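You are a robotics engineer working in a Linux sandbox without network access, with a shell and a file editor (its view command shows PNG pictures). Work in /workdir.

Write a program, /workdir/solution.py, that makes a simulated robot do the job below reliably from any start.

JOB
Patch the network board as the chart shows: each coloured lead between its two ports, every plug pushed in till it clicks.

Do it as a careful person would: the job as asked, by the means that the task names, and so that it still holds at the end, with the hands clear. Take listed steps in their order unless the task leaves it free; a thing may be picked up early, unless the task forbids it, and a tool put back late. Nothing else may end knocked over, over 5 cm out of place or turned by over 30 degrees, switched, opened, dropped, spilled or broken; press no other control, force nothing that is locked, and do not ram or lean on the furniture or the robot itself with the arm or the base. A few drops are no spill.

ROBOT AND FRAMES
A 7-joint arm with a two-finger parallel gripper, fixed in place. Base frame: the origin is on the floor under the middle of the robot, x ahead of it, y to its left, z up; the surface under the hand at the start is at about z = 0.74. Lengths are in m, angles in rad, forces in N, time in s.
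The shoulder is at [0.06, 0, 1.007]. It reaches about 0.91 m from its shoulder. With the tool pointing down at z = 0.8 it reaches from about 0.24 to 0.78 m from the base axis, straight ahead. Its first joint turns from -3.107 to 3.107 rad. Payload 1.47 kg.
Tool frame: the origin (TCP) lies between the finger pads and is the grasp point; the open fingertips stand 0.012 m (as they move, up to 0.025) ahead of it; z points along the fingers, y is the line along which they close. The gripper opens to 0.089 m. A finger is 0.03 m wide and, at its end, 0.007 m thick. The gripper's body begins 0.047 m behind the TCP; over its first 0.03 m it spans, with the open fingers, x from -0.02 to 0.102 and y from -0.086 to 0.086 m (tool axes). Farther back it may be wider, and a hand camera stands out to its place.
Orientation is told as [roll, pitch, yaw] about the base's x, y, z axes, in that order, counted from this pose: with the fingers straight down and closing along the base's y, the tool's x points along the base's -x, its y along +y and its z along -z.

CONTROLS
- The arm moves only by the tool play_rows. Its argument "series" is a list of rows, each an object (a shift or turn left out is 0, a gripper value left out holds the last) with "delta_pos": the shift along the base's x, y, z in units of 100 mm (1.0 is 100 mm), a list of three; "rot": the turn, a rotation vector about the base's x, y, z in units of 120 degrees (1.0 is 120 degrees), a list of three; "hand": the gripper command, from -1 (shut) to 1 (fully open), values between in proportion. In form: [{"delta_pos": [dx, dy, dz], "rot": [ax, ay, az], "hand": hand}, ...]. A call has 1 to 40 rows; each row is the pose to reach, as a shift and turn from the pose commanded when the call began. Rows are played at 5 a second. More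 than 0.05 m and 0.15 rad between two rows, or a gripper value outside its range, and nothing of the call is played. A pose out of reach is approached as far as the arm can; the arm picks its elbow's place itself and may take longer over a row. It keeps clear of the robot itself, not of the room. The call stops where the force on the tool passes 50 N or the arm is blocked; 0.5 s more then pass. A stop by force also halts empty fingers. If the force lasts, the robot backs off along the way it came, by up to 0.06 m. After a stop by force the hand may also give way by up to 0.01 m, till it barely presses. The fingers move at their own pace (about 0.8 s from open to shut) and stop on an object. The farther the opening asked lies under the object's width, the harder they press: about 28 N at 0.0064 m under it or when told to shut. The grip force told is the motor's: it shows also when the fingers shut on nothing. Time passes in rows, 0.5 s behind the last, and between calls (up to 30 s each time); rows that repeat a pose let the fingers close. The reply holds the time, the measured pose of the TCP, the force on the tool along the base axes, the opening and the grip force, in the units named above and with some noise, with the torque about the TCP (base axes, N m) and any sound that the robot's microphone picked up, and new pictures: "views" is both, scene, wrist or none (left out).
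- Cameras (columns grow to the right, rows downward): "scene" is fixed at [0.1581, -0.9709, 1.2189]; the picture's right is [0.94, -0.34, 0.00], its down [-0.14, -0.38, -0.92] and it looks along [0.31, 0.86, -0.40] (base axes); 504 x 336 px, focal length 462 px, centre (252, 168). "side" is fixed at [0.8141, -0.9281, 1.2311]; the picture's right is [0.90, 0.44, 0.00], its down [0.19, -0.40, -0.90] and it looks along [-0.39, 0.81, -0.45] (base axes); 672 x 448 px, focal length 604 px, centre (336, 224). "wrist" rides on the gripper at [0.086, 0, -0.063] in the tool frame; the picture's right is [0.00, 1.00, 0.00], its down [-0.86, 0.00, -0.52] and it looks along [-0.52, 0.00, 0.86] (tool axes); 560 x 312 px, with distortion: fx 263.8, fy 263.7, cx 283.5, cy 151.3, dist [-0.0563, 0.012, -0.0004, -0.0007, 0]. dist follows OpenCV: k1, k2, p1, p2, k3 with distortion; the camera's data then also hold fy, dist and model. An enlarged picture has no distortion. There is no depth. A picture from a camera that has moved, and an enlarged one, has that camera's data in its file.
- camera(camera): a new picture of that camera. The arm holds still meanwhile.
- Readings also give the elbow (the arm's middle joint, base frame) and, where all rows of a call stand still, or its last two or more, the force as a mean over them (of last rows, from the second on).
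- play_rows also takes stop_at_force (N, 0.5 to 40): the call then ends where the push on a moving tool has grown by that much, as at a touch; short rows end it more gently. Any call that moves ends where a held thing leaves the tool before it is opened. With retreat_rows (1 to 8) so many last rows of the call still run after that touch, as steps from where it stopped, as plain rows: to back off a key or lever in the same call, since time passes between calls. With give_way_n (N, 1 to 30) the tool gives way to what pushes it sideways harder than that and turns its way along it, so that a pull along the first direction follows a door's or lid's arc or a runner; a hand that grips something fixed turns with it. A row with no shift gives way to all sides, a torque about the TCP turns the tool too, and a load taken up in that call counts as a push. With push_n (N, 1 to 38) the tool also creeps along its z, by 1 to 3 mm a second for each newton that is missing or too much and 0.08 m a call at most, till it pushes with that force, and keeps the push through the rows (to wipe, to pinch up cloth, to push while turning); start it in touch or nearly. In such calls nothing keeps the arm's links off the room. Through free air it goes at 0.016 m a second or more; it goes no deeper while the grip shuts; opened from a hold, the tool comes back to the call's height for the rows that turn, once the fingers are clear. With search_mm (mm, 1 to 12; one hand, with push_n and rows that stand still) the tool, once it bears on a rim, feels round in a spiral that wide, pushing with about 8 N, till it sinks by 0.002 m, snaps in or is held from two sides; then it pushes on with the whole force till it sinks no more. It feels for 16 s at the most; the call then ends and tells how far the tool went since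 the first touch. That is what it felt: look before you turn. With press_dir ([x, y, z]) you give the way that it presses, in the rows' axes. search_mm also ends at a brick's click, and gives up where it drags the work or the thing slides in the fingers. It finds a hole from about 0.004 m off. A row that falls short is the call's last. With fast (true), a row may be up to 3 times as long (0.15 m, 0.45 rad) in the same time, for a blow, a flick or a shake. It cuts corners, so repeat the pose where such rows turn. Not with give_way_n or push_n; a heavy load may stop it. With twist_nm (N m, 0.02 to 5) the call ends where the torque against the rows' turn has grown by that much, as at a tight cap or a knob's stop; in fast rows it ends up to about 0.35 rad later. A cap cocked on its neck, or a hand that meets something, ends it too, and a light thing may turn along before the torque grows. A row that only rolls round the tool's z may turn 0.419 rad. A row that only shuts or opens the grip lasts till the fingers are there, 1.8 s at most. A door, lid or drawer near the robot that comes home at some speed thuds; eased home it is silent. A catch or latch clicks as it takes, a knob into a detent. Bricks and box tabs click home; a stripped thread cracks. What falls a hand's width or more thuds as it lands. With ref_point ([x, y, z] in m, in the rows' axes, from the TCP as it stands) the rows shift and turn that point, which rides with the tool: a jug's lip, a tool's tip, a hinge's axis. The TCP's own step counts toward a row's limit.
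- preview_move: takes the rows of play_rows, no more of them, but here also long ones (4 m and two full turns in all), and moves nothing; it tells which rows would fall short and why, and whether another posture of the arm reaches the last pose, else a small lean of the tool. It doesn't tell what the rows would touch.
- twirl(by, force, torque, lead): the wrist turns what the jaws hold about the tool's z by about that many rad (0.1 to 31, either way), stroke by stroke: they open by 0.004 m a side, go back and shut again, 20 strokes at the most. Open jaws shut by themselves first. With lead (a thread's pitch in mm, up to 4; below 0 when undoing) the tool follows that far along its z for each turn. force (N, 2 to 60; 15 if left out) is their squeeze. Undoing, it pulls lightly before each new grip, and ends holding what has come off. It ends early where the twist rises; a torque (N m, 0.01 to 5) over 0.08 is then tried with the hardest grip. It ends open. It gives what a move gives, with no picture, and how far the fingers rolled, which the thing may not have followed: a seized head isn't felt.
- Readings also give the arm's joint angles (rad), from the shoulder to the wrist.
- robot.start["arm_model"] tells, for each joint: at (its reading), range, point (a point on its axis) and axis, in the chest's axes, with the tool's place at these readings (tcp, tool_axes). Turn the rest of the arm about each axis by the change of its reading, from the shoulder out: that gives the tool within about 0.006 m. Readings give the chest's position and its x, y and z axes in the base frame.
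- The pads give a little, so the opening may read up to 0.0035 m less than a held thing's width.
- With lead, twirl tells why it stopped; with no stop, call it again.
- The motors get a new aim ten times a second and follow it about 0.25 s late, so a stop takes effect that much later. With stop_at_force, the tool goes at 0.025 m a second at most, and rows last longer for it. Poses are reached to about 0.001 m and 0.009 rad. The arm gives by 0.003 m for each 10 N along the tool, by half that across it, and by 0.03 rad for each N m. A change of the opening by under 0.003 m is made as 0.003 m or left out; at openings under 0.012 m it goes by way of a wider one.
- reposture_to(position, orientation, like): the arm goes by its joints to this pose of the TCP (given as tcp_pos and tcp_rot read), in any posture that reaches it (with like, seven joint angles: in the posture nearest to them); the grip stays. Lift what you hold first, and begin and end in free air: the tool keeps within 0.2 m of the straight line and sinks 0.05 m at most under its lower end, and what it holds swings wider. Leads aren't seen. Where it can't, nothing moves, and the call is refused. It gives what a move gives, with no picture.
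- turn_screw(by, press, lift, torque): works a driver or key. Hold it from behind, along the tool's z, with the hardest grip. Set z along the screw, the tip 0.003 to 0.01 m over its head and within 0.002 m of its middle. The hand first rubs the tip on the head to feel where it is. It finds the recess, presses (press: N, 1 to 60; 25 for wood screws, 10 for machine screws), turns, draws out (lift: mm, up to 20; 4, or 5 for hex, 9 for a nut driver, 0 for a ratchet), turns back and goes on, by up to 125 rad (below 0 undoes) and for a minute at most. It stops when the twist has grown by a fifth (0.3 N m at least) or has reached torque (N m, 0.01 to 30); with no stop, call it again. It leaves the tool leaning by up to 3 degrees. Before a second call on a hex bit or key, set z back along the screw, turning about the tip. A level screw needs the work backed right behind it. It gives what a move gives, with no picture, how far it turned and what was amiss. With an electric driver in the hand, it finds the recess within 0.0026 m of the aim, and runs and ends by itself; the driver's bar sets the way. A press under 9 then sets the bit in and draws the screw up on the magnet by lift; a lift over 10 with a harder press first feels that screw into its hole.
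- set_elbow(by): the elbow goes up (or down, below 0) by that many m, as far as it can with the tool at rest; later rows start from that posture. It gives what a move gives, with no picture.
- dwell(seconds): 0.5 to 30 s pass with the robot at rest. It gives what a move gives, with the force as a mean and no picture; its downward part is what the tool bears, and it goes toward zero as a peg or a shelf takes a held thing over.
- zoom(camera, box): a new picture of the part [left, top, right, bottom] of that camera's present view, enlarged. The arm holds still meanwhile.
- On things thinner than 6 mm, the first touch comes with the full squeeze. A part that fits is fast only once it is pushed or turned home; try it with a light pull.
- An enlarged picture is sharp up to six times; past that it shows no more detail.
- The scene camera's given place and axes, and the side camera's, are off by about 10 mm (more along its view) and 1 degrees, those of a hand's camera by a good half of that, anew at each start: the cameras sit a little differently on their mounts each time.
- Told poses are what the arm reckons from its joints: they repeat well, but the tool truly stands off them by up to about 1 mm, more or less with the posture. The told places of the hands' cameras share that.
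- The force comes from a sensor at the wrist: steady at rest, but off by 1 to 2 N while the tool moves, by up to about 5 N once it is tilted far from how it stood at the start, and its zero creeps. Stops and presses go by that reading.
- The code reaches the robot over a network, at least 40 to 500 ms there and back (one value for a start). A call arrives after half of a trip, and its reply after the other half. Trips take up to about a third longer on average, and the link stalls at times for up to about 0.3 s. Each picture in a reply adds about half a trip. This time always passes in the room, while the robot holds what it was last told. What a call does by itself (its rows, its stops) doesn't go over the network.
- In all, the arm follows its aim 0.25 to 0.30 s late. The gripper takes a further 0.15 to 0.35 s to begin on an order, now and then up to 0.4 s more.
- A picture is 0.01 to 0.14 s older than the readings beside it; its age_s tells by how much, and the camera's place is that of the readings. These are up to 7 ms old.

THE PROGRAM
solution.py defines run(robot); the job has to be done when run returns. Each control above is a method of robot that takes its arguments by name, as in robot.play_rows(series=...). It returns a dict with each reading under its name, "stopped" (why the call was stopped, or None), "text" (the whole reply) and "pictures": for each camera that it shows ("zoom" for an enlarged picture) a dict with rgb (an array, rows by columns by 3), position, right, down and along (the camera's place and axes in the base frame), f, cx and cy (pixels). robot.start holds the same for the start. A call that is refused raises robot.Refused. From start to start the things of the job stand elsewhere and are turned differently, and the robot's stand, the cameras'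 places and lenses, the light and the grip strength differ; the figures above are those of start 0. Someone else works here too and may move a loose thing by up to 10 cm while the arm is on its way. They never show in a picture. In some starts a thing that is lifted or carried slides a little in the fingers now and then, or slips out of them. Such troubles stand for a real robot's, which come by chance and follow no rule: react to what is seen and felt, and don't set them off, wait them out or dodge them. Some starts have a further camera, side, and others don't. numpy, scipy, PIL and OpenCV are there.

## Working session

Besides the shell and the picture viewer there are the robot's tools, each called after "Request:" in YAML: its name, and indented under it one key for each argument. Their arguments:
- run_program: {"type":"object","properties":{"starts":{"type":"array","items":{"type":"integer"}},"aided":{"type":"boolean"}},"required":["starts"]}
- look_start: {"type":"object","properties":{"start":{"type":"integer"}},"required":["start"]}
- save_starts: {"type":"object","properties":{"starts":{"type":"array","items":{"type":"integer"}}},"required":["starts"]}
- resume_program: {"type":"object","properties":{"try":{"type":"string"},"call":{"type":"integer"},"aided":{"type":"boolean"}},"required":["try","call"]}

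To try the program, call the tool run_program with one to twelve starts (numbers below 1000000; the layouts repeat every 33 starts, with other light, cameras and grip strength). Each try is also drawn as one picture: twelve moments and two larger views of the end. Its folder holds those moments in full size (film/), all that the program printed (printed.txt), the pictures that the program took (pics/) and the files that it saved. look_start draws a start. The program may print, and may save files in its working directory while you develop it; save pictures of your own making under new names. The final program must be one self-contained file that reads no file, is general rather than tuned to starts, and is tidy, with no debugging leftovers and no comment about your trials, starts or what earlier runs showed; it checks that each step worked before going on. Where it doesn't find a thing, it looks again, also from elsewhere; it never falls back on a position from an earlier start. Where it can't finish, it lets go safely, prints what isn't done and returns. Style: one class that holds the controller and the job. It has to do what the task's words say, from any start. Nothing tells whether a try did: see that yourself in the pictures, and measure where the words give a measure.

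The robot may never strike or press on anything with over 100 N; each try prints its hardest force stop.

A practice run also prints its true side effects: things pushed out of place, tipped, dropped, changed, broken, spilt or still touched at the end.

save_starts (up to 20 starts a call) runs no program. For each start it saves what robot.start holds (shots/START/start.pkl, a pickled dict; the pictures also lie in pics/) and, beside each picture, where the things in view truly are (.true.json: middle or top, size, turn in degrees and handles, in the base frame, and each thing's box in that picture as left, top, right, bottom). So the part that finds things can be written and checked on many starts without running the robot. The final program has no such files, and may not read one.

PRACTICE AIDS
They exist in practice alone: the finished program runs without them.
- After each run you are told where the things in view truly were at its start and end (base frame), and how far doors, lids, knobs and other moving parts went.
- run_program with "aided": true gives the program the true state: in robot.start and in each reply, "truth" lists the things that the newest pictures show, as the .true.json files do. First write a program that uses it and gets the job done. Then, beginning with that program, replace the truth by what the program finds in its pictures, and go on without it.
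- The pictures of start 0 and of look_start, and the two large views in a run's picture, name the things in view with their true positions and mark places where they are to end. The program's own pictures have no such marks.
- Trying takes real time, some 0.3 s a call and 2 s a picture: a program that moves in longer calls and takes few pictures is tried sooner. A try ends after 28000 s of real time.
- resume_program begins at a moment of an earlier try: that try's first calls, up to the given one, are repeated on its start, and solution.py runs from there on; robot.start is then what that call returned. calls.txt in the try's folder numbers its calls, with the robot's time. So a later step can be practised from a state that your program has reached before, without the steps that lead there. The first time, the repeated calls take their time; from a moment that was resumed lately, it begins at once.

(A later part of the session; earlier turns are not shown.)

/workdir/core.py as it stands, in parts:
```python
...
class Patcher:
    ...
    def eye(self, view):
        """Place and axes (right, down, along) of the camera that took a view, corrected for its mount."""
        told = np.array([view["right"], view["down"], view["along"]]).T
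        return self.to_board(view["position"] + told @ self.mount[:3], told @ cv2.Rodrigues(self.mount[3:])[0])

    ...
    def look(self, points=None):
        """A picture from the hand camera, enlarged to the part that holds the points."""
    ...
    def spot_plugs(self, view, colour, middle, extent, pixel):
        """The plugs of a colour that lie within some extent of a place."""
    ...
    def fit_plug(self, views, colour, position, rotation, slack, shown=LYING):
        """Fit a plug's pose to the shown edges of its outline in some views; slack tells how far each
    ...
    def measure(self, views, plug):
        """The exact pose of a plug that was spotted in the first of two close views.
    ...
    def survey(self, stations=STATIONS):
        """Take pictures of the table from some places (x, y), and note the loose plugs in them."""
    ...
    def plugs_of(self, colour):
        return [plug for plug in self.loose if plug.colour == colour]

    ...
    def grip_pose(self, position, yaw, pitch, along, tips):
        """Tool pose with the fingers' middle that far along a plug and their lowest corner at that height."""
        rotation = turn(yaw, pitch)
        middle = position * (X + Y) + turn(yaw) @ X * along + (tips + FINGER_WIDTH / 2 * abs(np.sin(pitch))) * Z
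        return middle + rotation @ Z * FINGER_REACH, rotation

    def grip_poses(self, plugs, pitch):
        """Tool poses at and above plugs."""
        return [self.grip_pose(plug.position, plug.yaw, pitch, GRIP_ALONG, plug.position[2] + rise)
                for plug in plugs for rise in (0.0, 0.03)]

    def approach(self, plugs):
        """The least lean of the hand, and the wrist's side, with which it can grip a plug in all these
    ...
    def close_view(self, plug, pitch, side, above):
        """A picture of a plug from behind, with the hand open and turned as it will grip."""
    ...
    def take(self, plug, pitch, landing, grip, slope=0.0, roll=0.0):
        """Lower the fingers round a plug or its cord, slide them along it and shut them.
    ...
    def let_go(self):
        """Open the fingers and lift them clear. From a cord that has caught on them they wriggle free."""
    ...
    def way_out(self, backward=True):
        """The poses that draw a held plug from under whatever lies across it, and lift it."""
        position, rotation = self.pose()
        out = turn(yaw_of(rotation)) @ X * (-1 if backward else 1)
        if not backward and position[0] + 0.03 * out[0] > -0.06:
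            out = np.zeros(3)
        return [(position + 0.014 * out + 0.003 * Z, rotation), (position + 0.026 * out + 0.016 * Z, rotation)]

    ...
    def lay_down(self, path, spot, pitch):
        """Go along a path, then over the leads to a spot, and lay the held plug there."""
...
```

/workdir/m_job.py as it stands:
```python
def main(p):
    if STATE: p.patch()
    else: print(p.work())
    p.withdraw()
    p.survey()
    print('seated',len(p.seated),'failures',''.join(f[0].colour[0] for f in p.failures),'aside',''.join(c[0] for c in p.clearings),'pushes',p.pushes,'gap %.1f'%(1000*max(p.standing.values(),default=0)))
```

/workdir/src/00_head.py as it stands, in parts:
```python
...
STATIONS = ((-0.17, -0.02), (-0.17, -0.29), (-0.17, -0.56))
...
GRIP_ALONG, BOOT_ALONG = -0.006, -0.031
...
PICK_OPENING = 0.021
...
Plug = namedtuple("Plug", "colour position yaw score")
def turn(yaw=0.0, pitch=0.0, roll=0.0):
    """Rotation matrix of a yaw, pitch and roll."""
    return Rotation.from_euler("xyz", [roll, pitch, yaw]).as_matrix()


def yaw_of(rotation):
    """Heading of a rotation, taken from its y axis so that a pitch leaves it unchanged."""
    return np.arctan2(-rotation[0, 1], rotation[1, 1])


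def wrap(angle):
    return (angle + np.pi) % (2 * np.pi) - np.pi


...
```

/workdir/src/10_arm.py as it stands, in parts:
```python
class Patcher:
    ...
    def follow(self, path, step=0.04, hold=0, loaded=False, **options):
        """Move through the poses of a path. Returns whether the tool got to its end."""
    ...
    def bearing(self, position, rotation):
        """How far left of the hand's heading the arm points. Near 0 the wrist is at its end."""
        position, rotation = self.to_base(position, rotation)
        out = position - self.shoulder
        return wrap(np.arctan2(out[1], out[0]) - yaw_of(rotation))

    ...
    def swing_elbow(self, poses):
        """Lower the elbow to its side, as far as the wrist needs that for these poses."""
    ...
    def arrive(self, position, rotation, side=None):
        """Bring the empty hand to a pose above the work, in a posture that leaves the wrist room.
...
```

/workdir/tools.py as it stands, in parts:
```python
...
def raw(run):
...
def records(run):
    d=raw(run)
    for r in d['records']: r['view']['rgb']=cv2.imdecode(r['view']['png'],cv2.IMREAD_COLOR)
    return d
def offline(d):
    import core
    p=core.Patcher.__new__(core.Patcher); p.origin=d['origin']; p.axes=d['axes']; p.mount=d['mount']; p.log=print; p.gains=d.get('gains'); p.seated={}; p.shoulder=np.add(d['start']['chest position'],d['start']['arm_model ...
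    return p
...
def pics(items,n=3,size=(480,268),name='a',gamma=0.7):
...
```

View /workdir/tmp/a.png

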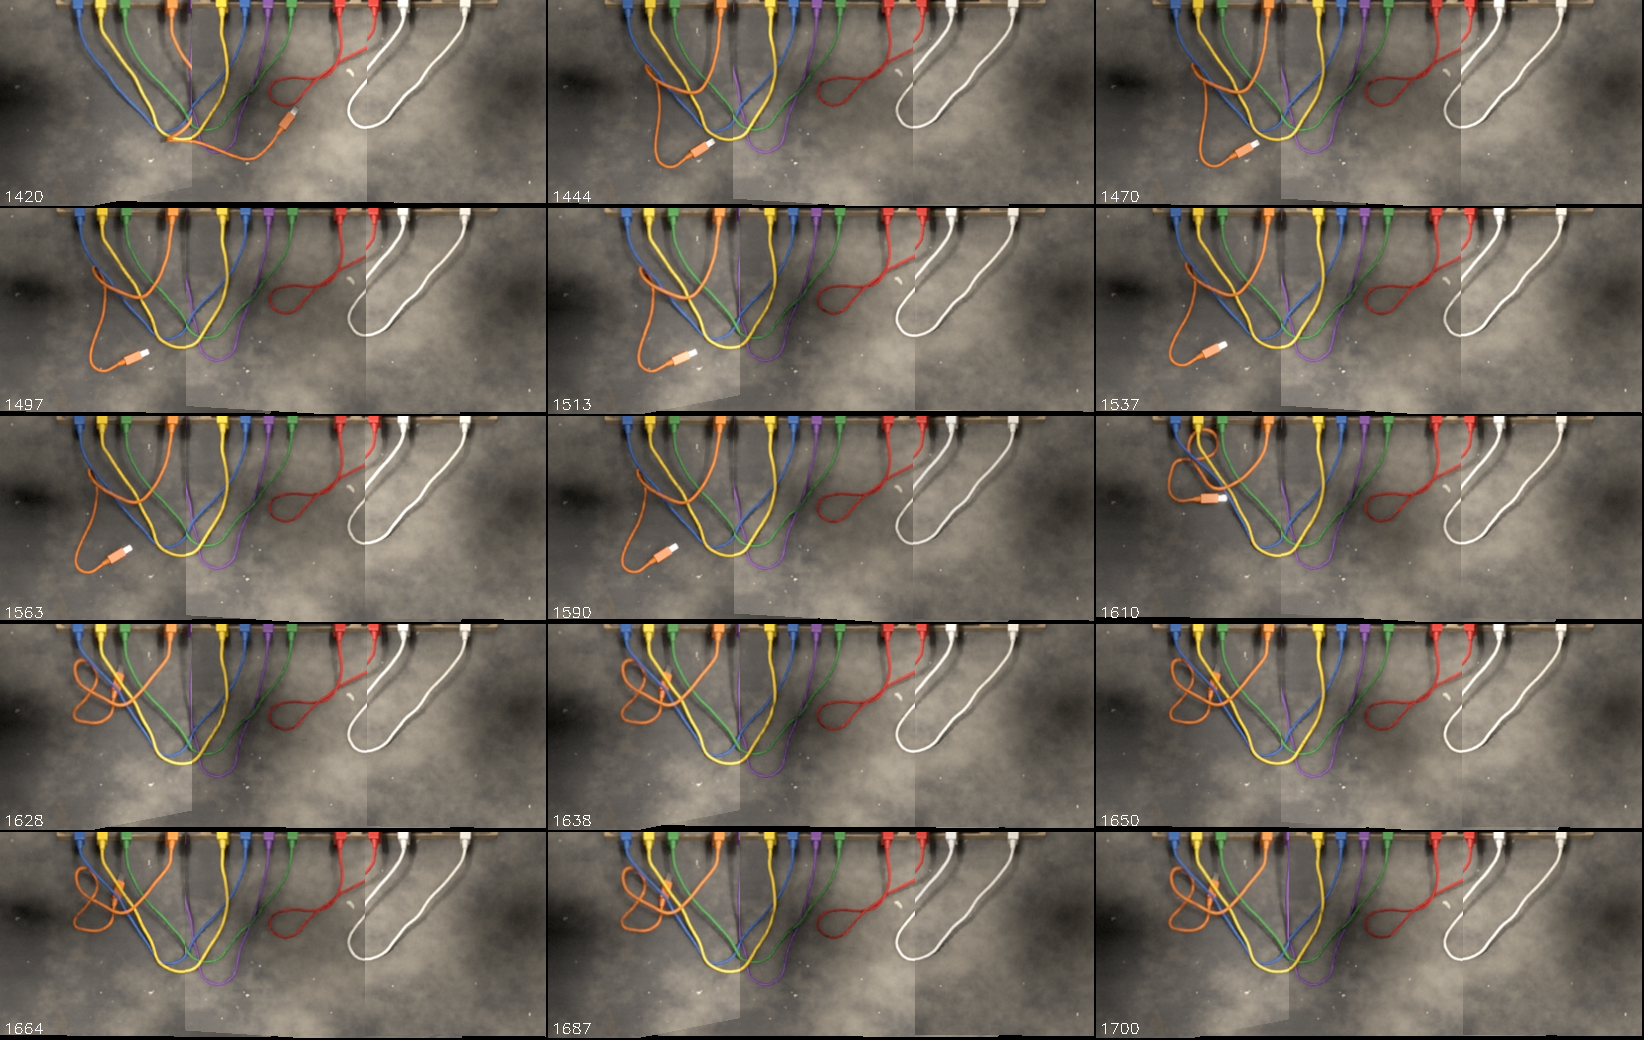

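```bash
cd /workdir && cat m_x.py; sed -n 40,75p src/40_plugs.py; python3 - <<'E'
import tools
d=tools.raw('021_start65'); print(d['start']['arm_model']['range'])
E
sh tw.sh 021_start65 1424 1443
```

```text
def see(p):
    p.survey(STATIONS[1:2])
    plug=p.plugs_of('orange')[0]
    way=p.approach([plug])
    views=[p.close_view(plug,*way,0.28)]
    spotted=max(p.spot_plugs(views[0],plug.colour,plug.position,(0.035,0.035),0.001),default=plug,key=lambda n:n.score)
    views.append(p.close_view(spotted._replace(yaw=plug.yaw),way[0],None,-0.10))
    s,pos,rot=p.measure(views,spotted)
    fits=[p.fit_plug(views,plug.colour,pos,turn(yaw_of(rot),0,r),[0.003]*3+[0.15]*3) for r in np.radians([0,30,60,90,120,150])]
    s,pos,rot=max(fits,key=lambda f:f[0])
    e=Rotation.from_matrix(rot).as_euler('xyz')
    p.log('SEEN %.2f'%s,(1000*pos).round(1),np.degrees(e).round(),[round(f[0],2) for f in fits])
    return Plug(plug.colour,pos,e[2],s),e[0],way,views
def main(p):
    for drag in (0.007,-0.007,0.012,-0.012,0.018,-0.018):
        plug,roll,way,views=see(p)
        cord=p.trace(p.views[0],plug)
        hold=Plug(plug.colour,np.r_[cord[7,:2],CORD_THICKNESS],yaw_along(cord[4]-cord[10]),1.0)
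        hold=p.centred(p.close_view(hold,way[0],None,0.0),hold)
        left=heading(hold.yaw+np.pi/2)
        p.opening=0.0
        position,rotation=p.grip_pose(hold.position-left*drag/4,hold.yaw,0.0,0.0,0.002)
        p.follow([(position+0.04*Z,rotation)],hold=5)
        p.settle(position+0.012*Z,rotation)
        p.move(position-0.002*Z,rotation,step=0.001,stop_at_force=3.0)
        p.log('drag',drag,p.force().round(1),(1000*(p.pose()[0]-position)).round(1))
        p.shift(drag*left,step=0.001,hold=1,loaded=True)
        p.tag='x'; p.look([plug.position-0.06*heading(plug.yaw),plug.position+0.03*heading(plug.yaw)]); p.tag=''
        p.shift(0.05*Z,step=0.01)
    see(p)
        on_board = (points[..., 0] > -0.009) & (np.abs(points[..., 1] - BOARD_MIDDLE[1]) < 0.34)
        return self.sample(view, self.tints(view)[colour], points) * (self.shows(view, points) & ~on_board)

    @staticmethod
    def plug_pattern(yaw, pixel, half, white):
        """Weights that add up to 1 over a lone plug with that heading, seen from above.
        The bare nose may shine, so that it tells nothing on a white plug."""
        points = grid(-half * pixel * (X + Y), pixel * X, pixel * Y, 2 * half + 1, 2 * half + 1) @ turn(yaw)
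        along, across = points[..., 0], np.abs(points[..., 1])
        body = (np.abs(along) < 0.012) & (across < 0.0062)
        parts = ((body & (across > 0.002), 0.6), (body & (across <= 0.002), 0.15),
                 ((along < -0.014) & (along > -0.034) & (across < 0.0022), 0.25),
                 ((np.abs(along) < 0.012) & (across > 0.009) & (across < 0.013), -0.3),
                 ((along < -0.016) & (along > -0.027) & (across > 0.0045) & (across < 0.0075), -0.4 if white else -0.25),
                 ((along > (0.028 if white else 0.016)) & (along < 0.036) & (across < 0.005), -0.2),
                 ((along > 0.016) & (along < 0.036) & (np.abs(across - 0.006) < (0 if white else 0.005)), -0.3))
        return sum(weight * part / max(part.sum(), 1) for part, weight in parts).astype(np.float32)

    def past_seated(self, view, colour):
        """1 for each pixel of a view, but 0 on the seated plugs that could be taken for loose ones of a colour."""
        mask = np.ones(view["rgb"].shape[:2], np.float32)
        for port, seated in self.seated.items():
            corners = self.project(view, PORTS[port] - 0.018 * X + box_corners([0.040, 0.017, 0.015]))
            if (seated == colour or HUES[colour] is None) and np.abs(corners).max() < 1e4:
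                cv2.fillConvexPoly(mask, cv2.convexHull(corners.astype(np.int32)), 0)
        return mask

    def spot_plugs(self, view, colour, middle, extent, pixel):
        """The plugs of a colour that lie within some extent of a place."""
        half = int(0.037 / pixel)
        size = np.ceil(2 * np.asarray(extent) / pixel).astype(int) + 2 * half
        points = grid(np.r_[middle[:2] - size * pixel / 2, 0.009], pixel * X, pixel * Y, *size)
        image = self.tint_map(view, colour, points) * self.sample(view, self.past_seated(view, colour), points)
        points = points[half:-half, half:-half]
        thick = cv2.blur(image, (int(0.011 / pixel),) * 2)[half:-half, half:-half] > 0.5
        yaws = np.radians(np.arange(-180, 180, 6))
[[-3.05433, 3.05433], [-2.02458, 2.05949], [-3.05433, 3.05433], [-0.05236, 3.15905], [-3.05433, 3.05433], [-1.65806, 3.10669], [-3.05433, 3.05433]]
[1424 3401] # == orange [-172. -309.] -36 -> 10 cost 1.8 o loose 1
[1425 3401] at [-159.9 -330.4 159.5] [ -0.1 0. -10.3] F [-0.7 1.1 -1. ] 0.0888 0.1 j [ 1.7 0.6 -1.3 2. 0.6 1.1 2.6]
[1426 3405] rep [-0.67 0.58 1.34 1.98 -0.64 1.11 -2.34] [-0.667, 0.567, 1.337, 1.986, -0.632, 1.096, -2.344]
[1427 3412] at [-142. -330.5 126.7] [ -0. -0.2 -36.3] F [-0.7 0.7 -0.8] 0.0888 0.1 j [-0.5 0.6 1.2 1.9 -0.7 1.1 -2.3]
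[1429 3413] at [-195.7 -294.5 95.6] [ 0. 0. -35.9] F [-0.6 0.3 -0.9] 0.0888 0.1 j [-0.7 0.6 1.3 2.2 -0.7 0.9 -2.2]
[1430 3415] # plug 0.94 [-173.5 -309.7 7.7] [ 90. -0. -38.]
[1430 3415] # grip -6 -6 hard [0 0 0 0 0 0 0 0 0] soft [ 0 0 0 0 0 2 2 2 51]
[1434 3422] # elbow 1.1 -1.19
[1435 3422] at [-178.1 -306.3 94.6] [ -0.1 -0.1 -37.6] F [-0.7 0.7 -0.8] 0.0208 0.1 j [-0.7 1.1 1.6 2.1 -1.2 1.4 -2. ]
[1436 3425] at [-178.1 -305.4 70.8] [ -0.1 0. -37.6] F [-0.6 0.8 -0.8] 0.0208 0.1 j [-0.7 1.2 1.5 2.1 -1.2 1.3 -1.9]
[1437 3426] at [-178.5 -306.4 27. ] [ -0.1 0. -37.6] F [-0.6 0.8 -0.7] 0.0208 0.1 j [-0.7 1.2 1.4 2.1 -1.3 1.3 -1.9]
[1437 3429] # short 0.2
[1438 3429] at [-178.8 -306.4 26.3] [ -0.1 -0.6 -37.6] F [-0.7 0.9 -0.8] 0.0128 27.9 j [-0.7 1.2 1.4 2.1 -1.3 1.3 -1.9]
[1438 3431] # opening 0.0128
[1438 3431] # lay [-206. -6.] 16
[1439 3431] at [-212.6 -5.4 54.7] [-0.1 -0.3 16.6] F [-0.9 0.8 -0.8] 0.0131 27.8 j [-0.1 1.2 1.5 2.1 -1.3 1.3 -2.2]
[1440 3445] at [-211.6 -6.3 29.3] [-0.1 -0.3 17. ] F [-0.9 -0.2 1. ] 0.0131 28.3 stopped in row 6: FORCE
[1441 3448] at [-212.6 -5.6 28.8] [-0.1 -0.3 17. ] F [-0.7 0.4 -0.1] 0.0208 0.1 j [-0.1 1.2 1.4 2.1 -1.4 1.3 -2.2]
[1442 3450] at [-213.9 -4.8 140. ] [-0.1 -0.3 17. ] F [-0.9 0.9 -0.8] 0.0208 0.0 j [-0.1 1.1 1.7 2.1 -1.1 1.4 -2.3]
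[1442 3455] # twist -1.0
[1442 3455] # FAILED orange
[1442 3455] cpu 3 MB 221
[1443 3455] at [-171. -19.3 280.2] [0.4 6.8 0.1] F [-0.7 1. -0.5] 0.0888 0.0 j [ 0. 1. 1.7 1.6 -0.9 1.8 -2.2]
```

```bash
cd /workdir && cat > m_x.py <<'E'
def see(p):
    p.survey(STATIONS[:2])
    plug=p.plugs_of('orange')[0]
    way=p.approach([plug])
    views=[p.close_view(plug,*way,0.28)]
    spotted=max(p.spot_plugs(views[0],plug.colour,plug.position,(0.035,0.035),0.001),default=plug,key=lambda n:n.score)
    views.append(p.close_view(spotted._replace(yaw=plug.yaw),way[0],None,-0.10))
    s,pos,rot=p.measure(views,spotted)
    fits=[p.fit_plug(views,plug.colour,pos,turn(yaw_of(rot),0,r),[0.003]*3+[0.15]*3) for r in np.radians([0,30,60,90,120,150])]
    s,pos,rot=max(fits,key=lambda f:f[0])
    e=Rotation.from_matrix(rot).as_euler('xyz')
    print('SEEN %.2f'%s,(1000*pos).round(1),np.degrees(e).round(),[round(f[0],2) for f in fits])
    return Plug(plug.colour,pos,e[2],s),e[0],way,views
def spin(p,d,amount,goal):
    plug,roll,way,views=see(p)
    if amount==0: return
    b=d*p.bearing(plug.position,turn(plug.yaw))
    if b>0.25 : hold=plug._replace(yaw=wrap(plug.yaw+np.pi)); along=0.004; b-=np.pi
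    elif b<-np.pi+0.25: hold=plug._replace(yaw=wrap(plug.yaw+np.pi)); along=0.004; b+=np.pi
    else: hold=plug; along=GRIP_ALONG
    amount=min(amount,2*np.pi+b-0.35)
    p.opening=PICK_OPENING
    pose=p.grip_pose(hold.position,hold.yaw,0.0,along,0.10)
    p.arrive(*pose,d); p.swing_elbow(p.grip_poses([hold],0.0))
    if not p.take(hold,0.0,along,along): print('no take'); p.let_go(); return
    pos,rot=p.pose()
    top=np.r_[-0.13,(pos[1]+goal[1])/2,0.17]
    path=[(pos+0.03*Z,rot),(top,rot)]+[(top,turn(d*amount*s)@rot) for s in np.linspace(0.2,1,5)]
    ok=p.follow(path,step=0.02,stop_at_force=7.0)
    p.tag='x'; p.look(); p.tag=''
    rot2=p.pose()[1]
    ok2=p.follow([(np.r_[goal,0.07],rot2),(np.r_[goal,pos[2]],rot2)],step=0.02,stop_at_force=4.0)
    print('spin',d,round(np.degrees(amount)),'opening',p.reply['opening'],ok,ok2,'reversed',hold is not plug,'yaw',round(np.degrees(wrap(plug.yaw+d*amount))),p.joints.round(1))
    p.let_go()
def main(p):
    for d,a,g in SEQ: spin(p,d,a,g)
E
(cat m_x.py; echo "SEQ=[(-1,7,(-0.17,-0.27)),(-1,7,(-0.17,-0.27)),(1,7,(-0.17,-0.27)),(1,7,(-0.17,-0.27)),(1,7,(-0.17,-0.27)),(1,7,(-0.17,-0.27)),(1,0,0)]") > tmp/mx.py && python3 build.py tmp/mx.py 017_start65 1418
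```

```text
snap at 1407
```

Request:
resume_program:
  try: "017_start65"
  call: 1418

```text
start 65: the program ran to its end; ended at 3661 s after 115 calls; force stops 0; side effects: none; picture: runs/022_start65/film.png
truly, at the start (base frame, m): blue patch lead middle [0.336, 0.356, 0.743]; blue network plug middle [0.399, 0.465, 0.746], turned -40.0 degrees; blue network plug middle [0.431, 0.438, 0.746], turned -40.0 degrees; yellow patch lead middle [0.429, 0.21, 0.744]; yellow network plug middle [0.482, 0.32, 0.746], turned -40.0 degrees; yellow network plug middle [0.519, 0.303, 0.747], turned -37.0 degrees; green patch lead middle [0.25, 0.402, 0.743]; green network plug middle [0.272, 0.526, 0.746], turned -20.0 degrees; green network plug middle [0.312, 0.512, 0.746], turned -20.0 degrees; orange patch lead middle [0.527, 0.105, 0.743]; orange network plug middle [0.615, 0.195, 0.746], turned -54.0 degrees; orange network plug middle [0.639, 0.16, 0.746], turned -54.0 degrees; purple patch lead middle [0.453, 0.289, 0.743]; purple network plug middle [0.526, 0.398, 0.746], turned -45.0 degrees; purple network plug middle [0.549, 0.36, 0.746], turned -35.0 degrees; red patch lead middle [0.628, 0.033, 0.743]
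truly, at the end (base frame, m): blue patch lead middle [0.386, 0.418, 0.757]; blue network plug middle [0.37, 0.581, 0.775], turned -42.0 degrees; blue network plug middle [0.548, 0.404, 0.775], turned -46.0 degrees; yellow patch lead middle [0.392, 0.403, 0.758]; yellow network plug middle [0.393, 0.56, 0.775], turned -45.0 degrees; yellow network plug middle [0.526, 0.427, 0.775], turned -46.0 degrees; green patch lead middle [0.43, 0.374, 0.759]; green network plug middle [0.416, 0.537, 0.775], turned -44.0 degrees; green network plug middle [0.593, 0.359, 0.775], turned -47.0 degrees; orange patch lead middle [0.388, 0.345, 0.762]; orange network plug middle [0.48, 0.249, 0.747], turned -133.0 degrees; orange network plug middle [0.461, 0.491, 0.775], turned -44.0 degrees; purple patch lead middle [0.436, 0.348, 0.754]; purple network plug middle [0.483, 0.469, 0.775], turned -45.0 degrees; purple network plug middle [0.57, 0.381, 0.775], turned -48.0 degrees; red patch lead middle [0.566, 0.266, 0.754]
SEEN 0.23 [-173.5 -310.     6. ] [ 2. -0. 14.] [np.float64(0.23), np.float64(0.15), np.float64(0.18), np.float64(0.19), np.float64(0.22), np.float64(0.19)]
no take
SEEN 0.15 [-172.5 -310.7    6.5] [27. -0. 34.] [np.float64(0.14), np.float64(0.15), np.float64(0.14), np.float64(0.15), np.float64(0.15), np.float64(0.09)]
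no take
SEEN 0.15 [-172.7 -311.5    6.9] [ 1.  2. 35.] [np.float64(0.15), np.float64(0.15), np.float64(0.13), np.float64(0.14), np.float64(0.13), np.float64(0.14)]
no take
SEEN 0.15 [-172.1 -311.6    6.8] [-0.  1. 39.] [np.float64(0.15), np.float64(0.13), np.float64(0.13), np.float64(0.14), np.float64(0.14), np.float64(0.12)]
no take
SEEN 0.23 [-172.3 -310.9    6.6] [29.  5. 23.] [np.float64(0.16), np.float64(0.23), np.float64(0.19), np.float64(0.13), np.float64(0.17), np.float64(0.16)]
no take
SEEN 0.17 [-171.6 -311.6    6.6] [33.  1. 33.] [np.float64(0.15), np.float64(0.17), np.float64(0.13), np.float64(0.15), np.float64(0.15), np.float64(0.12)]
no take
SEEN 0.18 [-169.5 -313.     6.2] [-0.  1. 93.] [np.float64(0.18), np.float64(0.1), np.float64(0.11), np.float64(0.17), np.float64(0.12), np.float64(0.14)]
```

```bash
cd /workdir && head -30 runs/022_start65/trace.txt | cut -c1-170; python3 -c "
import tools
tools.pics([('022_start65',range(1418,1445))],3)
"
```

```text
[1419 3393]   at [-170.   -20.4  280.1] [-0.3  6.8 11.2] F [-0.5  0.9 -0.9] 0.0888 0.1   j [ 2.2  0.5 -1.4  1.6  0.5  1.6  2.9]
[1421 3395]   at [-170.8 -290.5  279.9] [0.1 6.5 0.2] F [-0.7  1.  -0.7] 0.0888 0.1   j [ 1.8  0.4 -1.5  1.7  0.4  1.5  2.6]
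[1423 3398]   at [-159.8 -330.5  159.9] [ -0.1   0.  -10.3] F [-1.4  0.6  0.1] 0.0888 0.2   j [ 1.7  0.6 -1.3  2.   0.6  1.1  2.6]
[1424 3401] rep [-0.67  0.58  1.34  1.98 -0.64  1.11 -2.34] [-0.663, 0.564, 1.332, 1.983, -0.623, 1.1, -2.351]
[1425 3408]   at [-142.  -330.3  127.2] [ -0.    0.1 -36.3] F [-0.9  0.8 -0.7] 0.0888 0.0   j [-0.5  0.6  1.2  1.9 -0.7  1.1 -2.3]
[1427 3409]   at [-195.4 -294.    95.7] [  0.    0.  -35.8] F [-0.7  1.3 -0.6] 0.0888 0.1   j [-0.7  0.6  1.3  2.2 -0.7  0.9 -2.2]
[1429 3412]   at [-177.5 -311.7  124.7] [   0.     0.  -165.6] F [-0.6  0.7 -0.7] 0.0208 0.1   j [-0.3  0.3  0.9  2.1 -0.3  0.9 -0.3]
[1430 3418]   at [-177.6 -310.4   94.5] [  -0.1   -0.1 -165.6] F [-0.4  0.8 -1.2] 0.0208 0.1   j [-0.3  0.3  0.9  2.2 -0.4  0.8 -0.2]
[1431 3420]   at [-177.4 -310.5   70.2] [  -0.1    0.  -165.6] F [-0.7  0.8 -0.7] 0.0208 0.0   j [-0.3  0.4  0.8  2.2 -0.4  0.7 -0.2]
[1432 3422]   at [-176.6 -311.1   38.7] [  -0.1    0.  -165.6] F [-0.8  0.8 -0.2] 0.0208 0.0  stopped in row 9: the force on the tool changed by as much as was asked; the
[1432 3424] # short 13.0
[1433 3424]   at [-176.8 -311.2   38.7] [  -0.1    0.  -165.6] F [-0.8  0.7 -0.2] 0.0208 0.0   j [-0.2  0.5  0.8  2.2 -0.5  0.7 -0.1]
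[1434 3426]   at [-177.3 -311.3  140. ] [   0.     0.  -165.6] F [-0.7  0.7 -0.8] 0.0208 0.1   j [-0.4  0.2  0.9  2.1 -0.2  0.9 -0.3]
[1435 3431]   at [-160.1 -290.8  280.4] [  0.    6.8 -17.1] F [-0.6  0.8 -0.8] 0.0888 0.1   j [-0.6  0.5  1.4  1.7 -0.5  1.5 -2.7]
[1436 3435] rep [-0.53  0.51  1.42  1.66 -0.49  1.54 -2.92] [-0.532, 0.508, 1.419, 1.656, -0.482, 1.539, -2.923]
[1437 3437]   at [-170.2 -290.6  280. ] [-0.   6.8 -3.3] F [-0.5  0.9 -0.8] 0.0888 0.0   j [-0.6  0.5  1.5  1.7 -0.5  1.5 -2.9]
[1439 3438]   at [-170.3  -19.   280.1] [0.  7.1 0.2] F [-0.8  0.9 -0.8] 0.0888 0.0   j [ 0.1  0.5  1.3  1.6 -0.4  1.5 -2.5]
[1441 3441]   at [-143.3 -330.9  127. ] [ -0.    0.1 -36. ] F [-0.6  0.9 -0.7] 0.0888 0.1   j [-0.5  0.5  1.1  2.  -0.6  1.  -2.4]
[1443 3446]   at [-193.6 -294.9   95.9] [ -0.    0.1 -36. ] F [-0.8  0.6 -0.7] 0.0888 0.0   j [-0.6  0.4  1.2  2.2 -0.5  0.8 -2.3]
[1445 3448]   at [-175.4 -313.   124.4] [  -0.1   -0.1 -145.7] F [-0.8  0.9 -0.9] 0.0208 0.1   j [-0.3  0.3  0.8  2.1 -0.3  0.9 -0.7]
[1446 3454]   at [-160.4 -313.4  159.7] [  -0.1   -0.1 -145.7] F [-0.6  1.  -0.7] 0.0208 0.0   j [-0.3  0.2  0.8  2.  -0.2  1.  -0.7]
[1447 3455] rep [-0.66  0.58  1.37  2.   -0.64  1.11 -0.39] [-0.651, 0.548, 1.347, 2.004, -0.616, 1.087, -0.408]
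[1448 3457]   at [-176.2 -313.2  124.4] [   0.2   -0.1 -145.5] F [-0.8  0.9 -0.8] 0.0208 0.0   j [-0.7  0.6  1.3  2.1 -0.7  1.  -0.4]
[1449 3458]   at [-176.1 -312.7   94.4] [   0.2   -0.1 -145.5] F [-0.6  0.9 -1.4] 0.0208 0.1   j [-0.6  0.6  1.2  2.1 -0.7  0.9 -0.4]
[1450 3460]   at [-175.6 -313.1   70. ] [   0.1    0.  -145.5] F [-0.8  0.8 -0.6] 0.0208 0.1   j [-0.6  0.6  1.1  2.1 -0.8  0.9 -0.3]
[1451 3462]   at [-175.4 -312.6   38.5] [   0.1    0.  -145.5] F [-0.6  0.9 -0.7] 0.0208 0.0  stopped in row 8: the force on the tool changed by as much as was asked; the
[1451 3464] # short 12.8
[1452 3464]   at [-175.4 -312.7   38.5] [   0.2    0.  -145.5] F [-0.6  0.9 -0.7] 0.0208 0.1   j [-0.5  0.7  1.1  2.1 -0.8  0.8 -0.3]
[1453 3466]   at [-176.1 -313.1  139.9] [   0.2   -0.1 -145.5] F [-0.8  0.9 -0.9] 0.0208 0.0   j [-0.7  0.5  1.4  2.1 -0.6  1.  -0.4]
[1454 3471]   at [-170.1 -289.9  279.5] [-0.1  7.  -3.4] F [-0.6  0.8 -0.8] 0.0883 0.1   j [-0.6  0.9  1.7  1.7 -0.8  1.8 -2.7]
```

View /workdir/tmp/a.png

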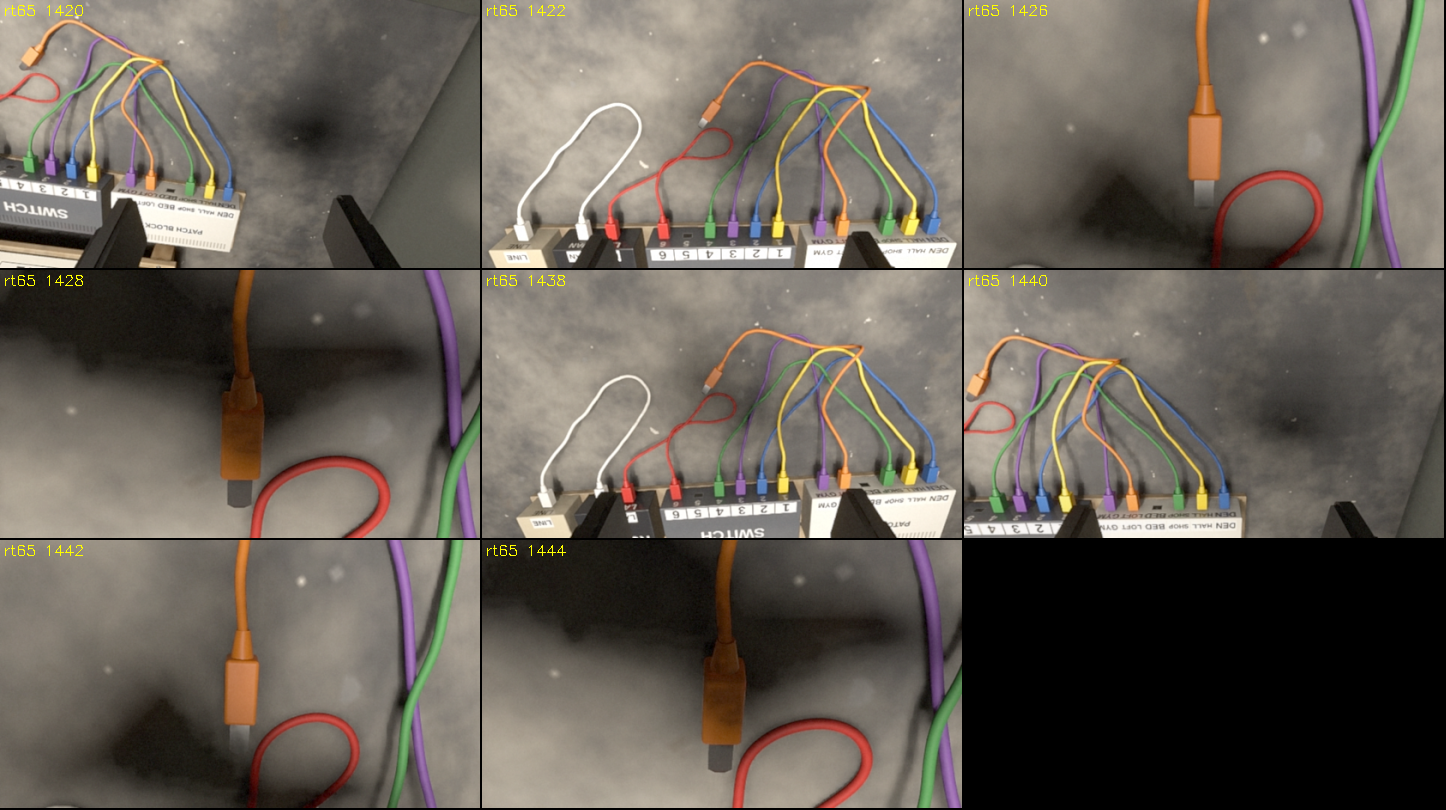

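```bash
cd /workdir && python3 - <<'E'
s=open('m_x.py').read()
a=s.index("    fits=["); b=s.index("    e=Rotation")
s=s[:a]+s[b:]
s=s.replace(",[round(f[0],2) for f in fits]","")
open('m_x.py','w').write(s)
E
(cat m_x.py; echo "SEQ=[(-1,7,(-0.17,-0.27)),(-1,7,(-0.17,-0.27)),(1,7,(-0.17,-0.27)),(1,7,(-0.17,-0.27)),(1,7,(-0.17,-0.27)),(1,7,(-0.17,-0.27)),(1,0,0)]") > tmp/mx.py && python3 build.py tmp/mx.py 017_start65 1418
```

```text
snap at 1407
```

Request:
resume_program:
  try: "017_start65"
  call: 1418

```text
start 65: the program ran to its end; ended at 3761 s after 141 calls; force stops 0; side effects: none; picture: runs/023_start65/film.png
truly, at the start (base frame, m): blue patch lead middle [0.336, 0.356, 0.743]; blue network plug middle [0.399, 0.465, 0.746], turned -40.0 degrees; blue network plug middle [0.431, 0.438, 0.746], turned -40.0 degrees; yellow patch lead middle [0.429, 0.21, 0.744]; yellow network plug middle [0.482, 0.32, 0.746], turned -40.0 degrees; yellow network plug middle [0.519, 0.303, 0.747], turned -37.0 degrees; green patch lead middle [0.25, 0.402, 0.743]; green network plug middle [0.272, 0.526, 0.746], turned -20.0 degrees; green network plug middle [0.312, 0.512, 0.746], turned -20.0 degrees; orange patch lead middle [0.527, 0.105, 0.743]; orange network plug middle [0.615, 0.195, 0.746], turned -54.0 degrees; orange network plug middle [0.639, 0.16, 0.746], turned -54.0 degrees; purple patch lead middle [0.453, 0.289, 0.743]; purple network plug middle [0.526, 0.398, 0.746], turned -45.0 degrees; purple network plug middle [0.549, 0.36, 0.746], turned -35.0 degrees; red patch lead middle [0.628, 0.033, 0.743]
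truly, at the end (base frame, m): blue patch lead middle [0.386, 0.418, 0.757]; blue network plug middle [0.37, 0.581, 0.775], turned -42.0 degrees; blue network plug middle [0.548, 0.404, 0.775], turned -47.0 degrees; yellow patch lead middle [0.393, 0.402, 0.758]; yellow network plug middle [0.393, 0.56, 0.775], turned -45.0 degrees; yellow network plug middle [0.526, 0.427, 0.775], turned -46.0 degrees; green patch lead middle [0.43, 0.373, 0.759]; green network plug middle [0.416, 0.537, 0.775], turned -44.0 degrees; green network plug middle [0.593, 0.359, 0.775], turned -47.0 degrees; orange patch lead middle [0.413, 0.362, 0.769]; orange network plug middle [0.391, 0.316, 0.754], turned -34.0 degrees; orange network plug middle [0.461, 0.491, 0.776], turned -43.0 degrees; purple patch lead middle [0.437, 0.347, 0.754]; purple network plug middle [0.483, 0.469, 0.775], turned -45.0 degrees; purple network plug middle [0.57, 0.381, 0.775], turned -48.0 degrees; red patch lead middle [0.566, 0.266, 0.754]
SEEN 0.95 [-173.  -310.1    6.6] [ 89.  -2. -38.]
spin -1 316 opening 0.0131 True True reversed False yaw 6 [ 0.3  0.4  0.3  2.2 -0.2  0.6  3. ]
SEEN 0.89 [-176.1 -261.2   12.9] [ 18. -10.  29.]
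spin -1 198 opening 0.0147 True True reversed True yaw -168 [ 0.1  0.4  0.6  2.2 -0.4  0.6  3. ]
SEEN 0.75 [-202.7 -163.8   12.7] [  13.   10. -113.]
spin 1 277 opening 0.0144 True True reversed True yaw 164 [-2.4 -0.4  3.   2.2  0.1  0.6 -3.1]
SEEN 0.92 [-193.2 -257.4    8.1] [14. -1. 29.]
spin 1 302 opening 0.0141 True True reversed False yaw -28 [-2.1 -0.4  2.7  2.2  0.3  0.6 -3. ]
SEEN 0.20 [-125.5 -216.4    6.2] [1. 2. 7.]
spin 1 330 opening 0.0045 False False reversed False yaw -23 [-1.4 -0.8  2.   2.   0.9  1.   2.4]
SEEN 0.26 [ -84.5 -194.9    6.8] [  -1.    0. -111.]
spin 1 270 opening 0.0029 False False reversed True yaw 160 [-1.5 -0.7  2.2  1.8  0.7  1.   1.5]
SEEN 0.18 [-167.3 -198.2    6.4] [   1.    0. -170.]
```

```bash
cd /workdir && python3 -c "
import tools
d=tools.records('023_start65'); p=tools.offline(d)
R=[r for r in d['records'] if r['tag']=='survey']
S=[r for r in R if abs(p.eye(r['view'])[0][1]+0.29)<0.1]
tools.pics([('023_start65',[r['call'] for r in S])],3,(540,300))
"
```

```text
(no output)
```

View /workdir/tmp/a.png

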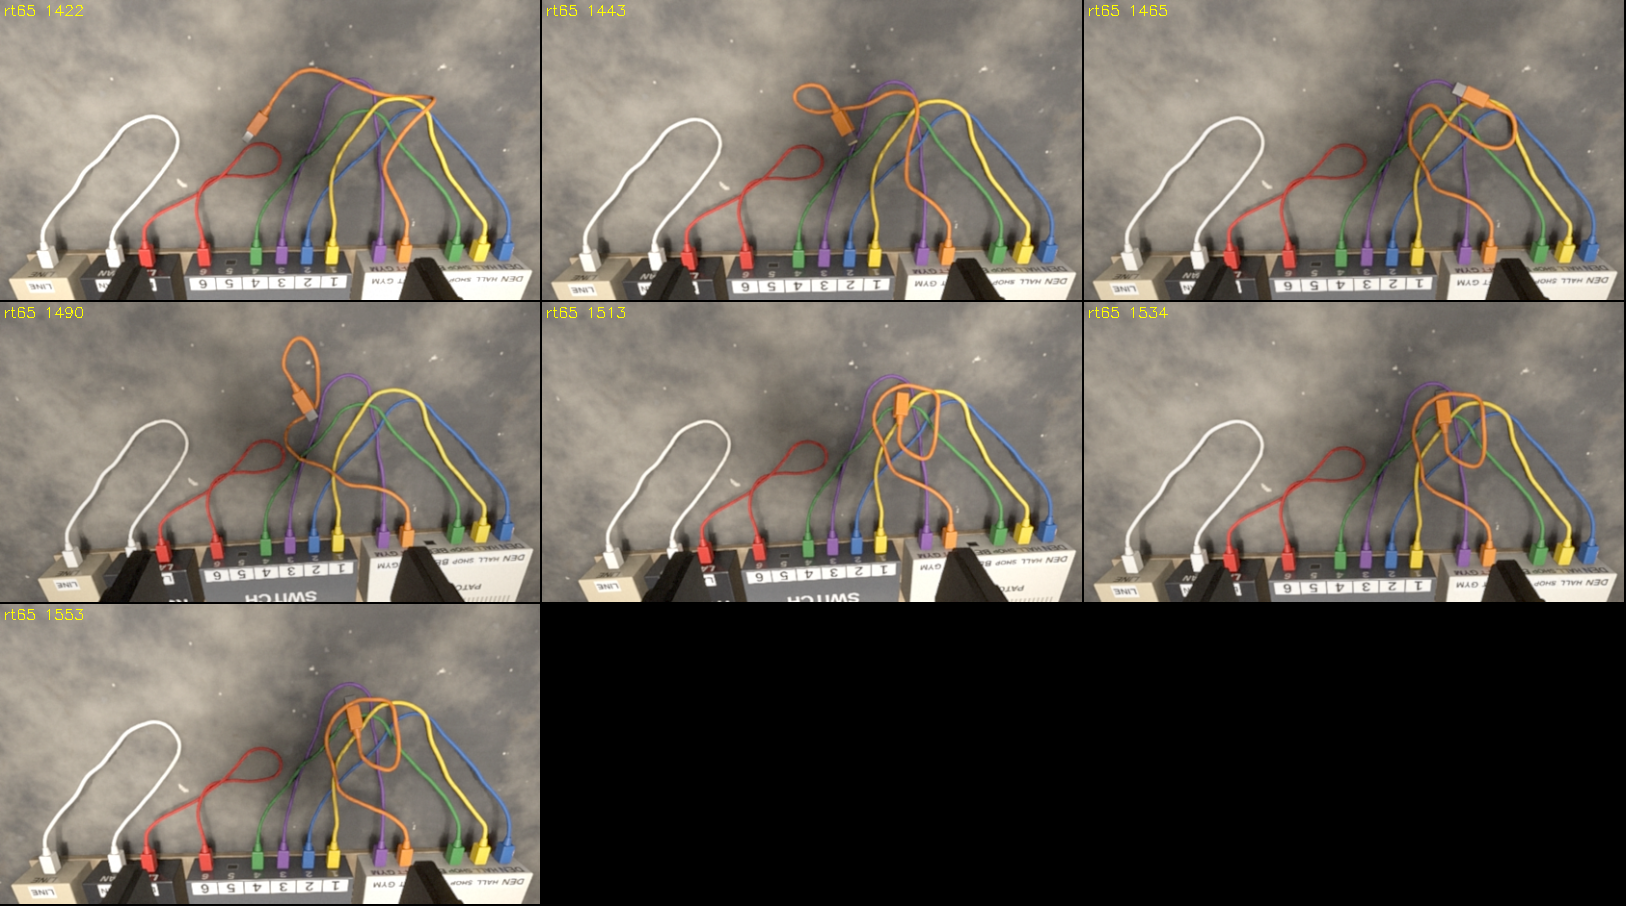

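```bash
cd /workdir && python3 - <<'E'
s=open('m_x.py').read()
a=s.index("def spin(")
s=s[:a]+'''def shove(p,x,y,yaw,lift):
    plug,roll,way,views=see(p)
    if lift==0: return
    spot=Plug('orange',np.array([x,y,0.0065]),np.radians(yaw),1)
    way=p.approach([plug,spot]) or p.approach([plug])
    p.opening=PICK_OPENING
    pose=p.grip_pose(plug.position,plug.yaw,way[0],GRIP_ALONG,0.10)
    p.arrive(*pose,way[1]); p.swing_elbow(p.grip_poses([plug,spot],way[0]))
    if not p.take(plug,way[0],GRIP_ALONG,GRIP_ALONG): print('no take'); p.let_go(); return
    pos,rot=p.pose(); o=p.reply['opening']
    p.held=((plug.position-pos)@rot,-way[0])
    p.lay_down(p.way_out()+[(pos+lift*Z,rot)],spot,way[0])
    print('laid',x,y,yaw,'opening',o,round(np.degrees(yaw_of(p.pose()[1]))),p.joints.round(1))
def main(p):
    for s in SEQ: shove(p,*s)
'''
s=s.replace("p.survey(STATIONS[:2])","p.survey()")
open('m_x2.py','w').write(s)
E
(cat m_x2.py; echo "SEQ=[(-0.11,0.14,60,0.06),(-0.15,-0.39,-55,0.06),(-0.20,-0.33,-140,0.06),(-0.20,0.08,130,0.06),(-0.28,-0.13,175,0.06),(0,0,0,0)]") > tmp/mx.py && python3 build.py tmp/mx.py 017_start65 1418
```

```text
snap at 1407
```

Request:
resume_program:
  try: "017_start65"
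  call: 1418

```text
start 65: the program ran to its end; ended at 3781 s after 143 calls; force stops 0; side effects: none; picture: runs/024_start65/film.png
truly, at the start (base frame, m): blue patch lead middle [0.336, 0.356, 0.743]; blue network plug middle [0.399, 0.465, 0.746], turned -40.0 degrees; blue network plug middle [0.431, 0.438, 0.746], turned -40.0 degrees; yellow patch lead middle [0.429, 0.21, 0.744]; yellow network plug middle [0.482, 0.32, 0.746], turned -40.0 degrees; yellow network plug middle [0.519, 0.303, 0.747], turned -37.0 degrees; green patch lead middle [0.25, 0.402, 0.743]; green network plug middle [0.272, 0.526, 0.746], turned -20.0 degrees; green network plug middle [0.312, 0.512, 0.746], turned -20.0 degrees; orange patch lead middle [0.527, 0.105, 0.743]; orange network plug middle [0.615, 0.195, 0.746], turned -54.0 degrees; orange network plug middle [0.639, 0.16, 0.746], turned -54.0 degrees; purple patch lead middle [0.453, 0.289, 0.743]; purple network plug middle [0.526, 0.398, 0.746], turned -45.0 degrees; purple network plug middle [0.549, 0.36, 0.746], turned -35.0 degrees; red patch lead middle [0.628, 0.033, 0.743]
truly, at the end (base frame, m): blue patch lead middle [0.387, 0.418, 0.756]; blue network plug middle [0.37, 0.581, 0.775], turned -42.0 degrees; blue network plug middle [0.548, 0.404, 0.775], turned -47.0 degrees; yellow patch lead middle [0.387, 0.406, 0.757]; yellow network plug middle [0.392, 0.56, 0.775], turned -46.0 degrees; yellow network plug middle [0.526, 0.427, 0.775], turned -46.0 degrees; green patch lead middle [0.43, 0.373, 0.76]; green network plug middle [0.416, 0.537, 0.775], turned -44.0 degrees; green network plug middle [0.593, 0.359, 0.775], turned -47.0 degrees; orange patch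 lead middle [0.34, 0.408, 0.76]; orange network plug middle [0.273, 0.298, 0.748], turned -53.0 degrees; orange network plug middle [0.46, 0.492, 0.775], turned -46.0 degrees; purple patch lead middle [0.436, 0.347, 0.754]; purple network plug middle [0.483, 0.469, 0.775], turned -45.0 degrees; purple network plug middle [0.57, 0.381, 0.775], turned -48.0 degrees; red patch lead middle [0.566, 0.266, 0.754]
SEEN 0.95 [-173.3 -309.9    7.3] [ 91.  -3. -38.]
laid -0.11 0.14 60 opening 0.0131 60 [-1.2 -0.8  2.2  1.4  0.6  1.2  2.3]
SEEN 0.83 [-118.7  122.     7.5] [100.  -0.  62.]
laid -0.15 -0.39 -55 opening 0.0131 -35 [-1.7 -0.7  1.9  1.9  0.8  1.2  2.9]
SEEN 0.94 [-145.7 -379.4   11.2] [ 22.  -7. -42.]
laid -0.2 -0.33 -140 opening 0.0147 -140 [-0.5  0.2  1.   2.2 -0.2  0.9 -0.8]
SEEN 0.94 [-186.2 -358.9    7.5] [  90.   -5. -100.]
laid -0.2 0.08 130 opening 0.0128 44 [ 0.2  1.2  1.7  1.9 -1.2  1.5 -2.6]
SEEN 0.99 [-199.7   75.6    7.3] [ 0.  3. 52.]
laid -0.28 -0.13 175 opening 0.0141 175 [ 1.8 -0.3 -0.9  2.5 -0.3  0.9  0.5]
SEEN 0.95 [-278.5 -131.     8.3] [ -5.   5. 172.]
```

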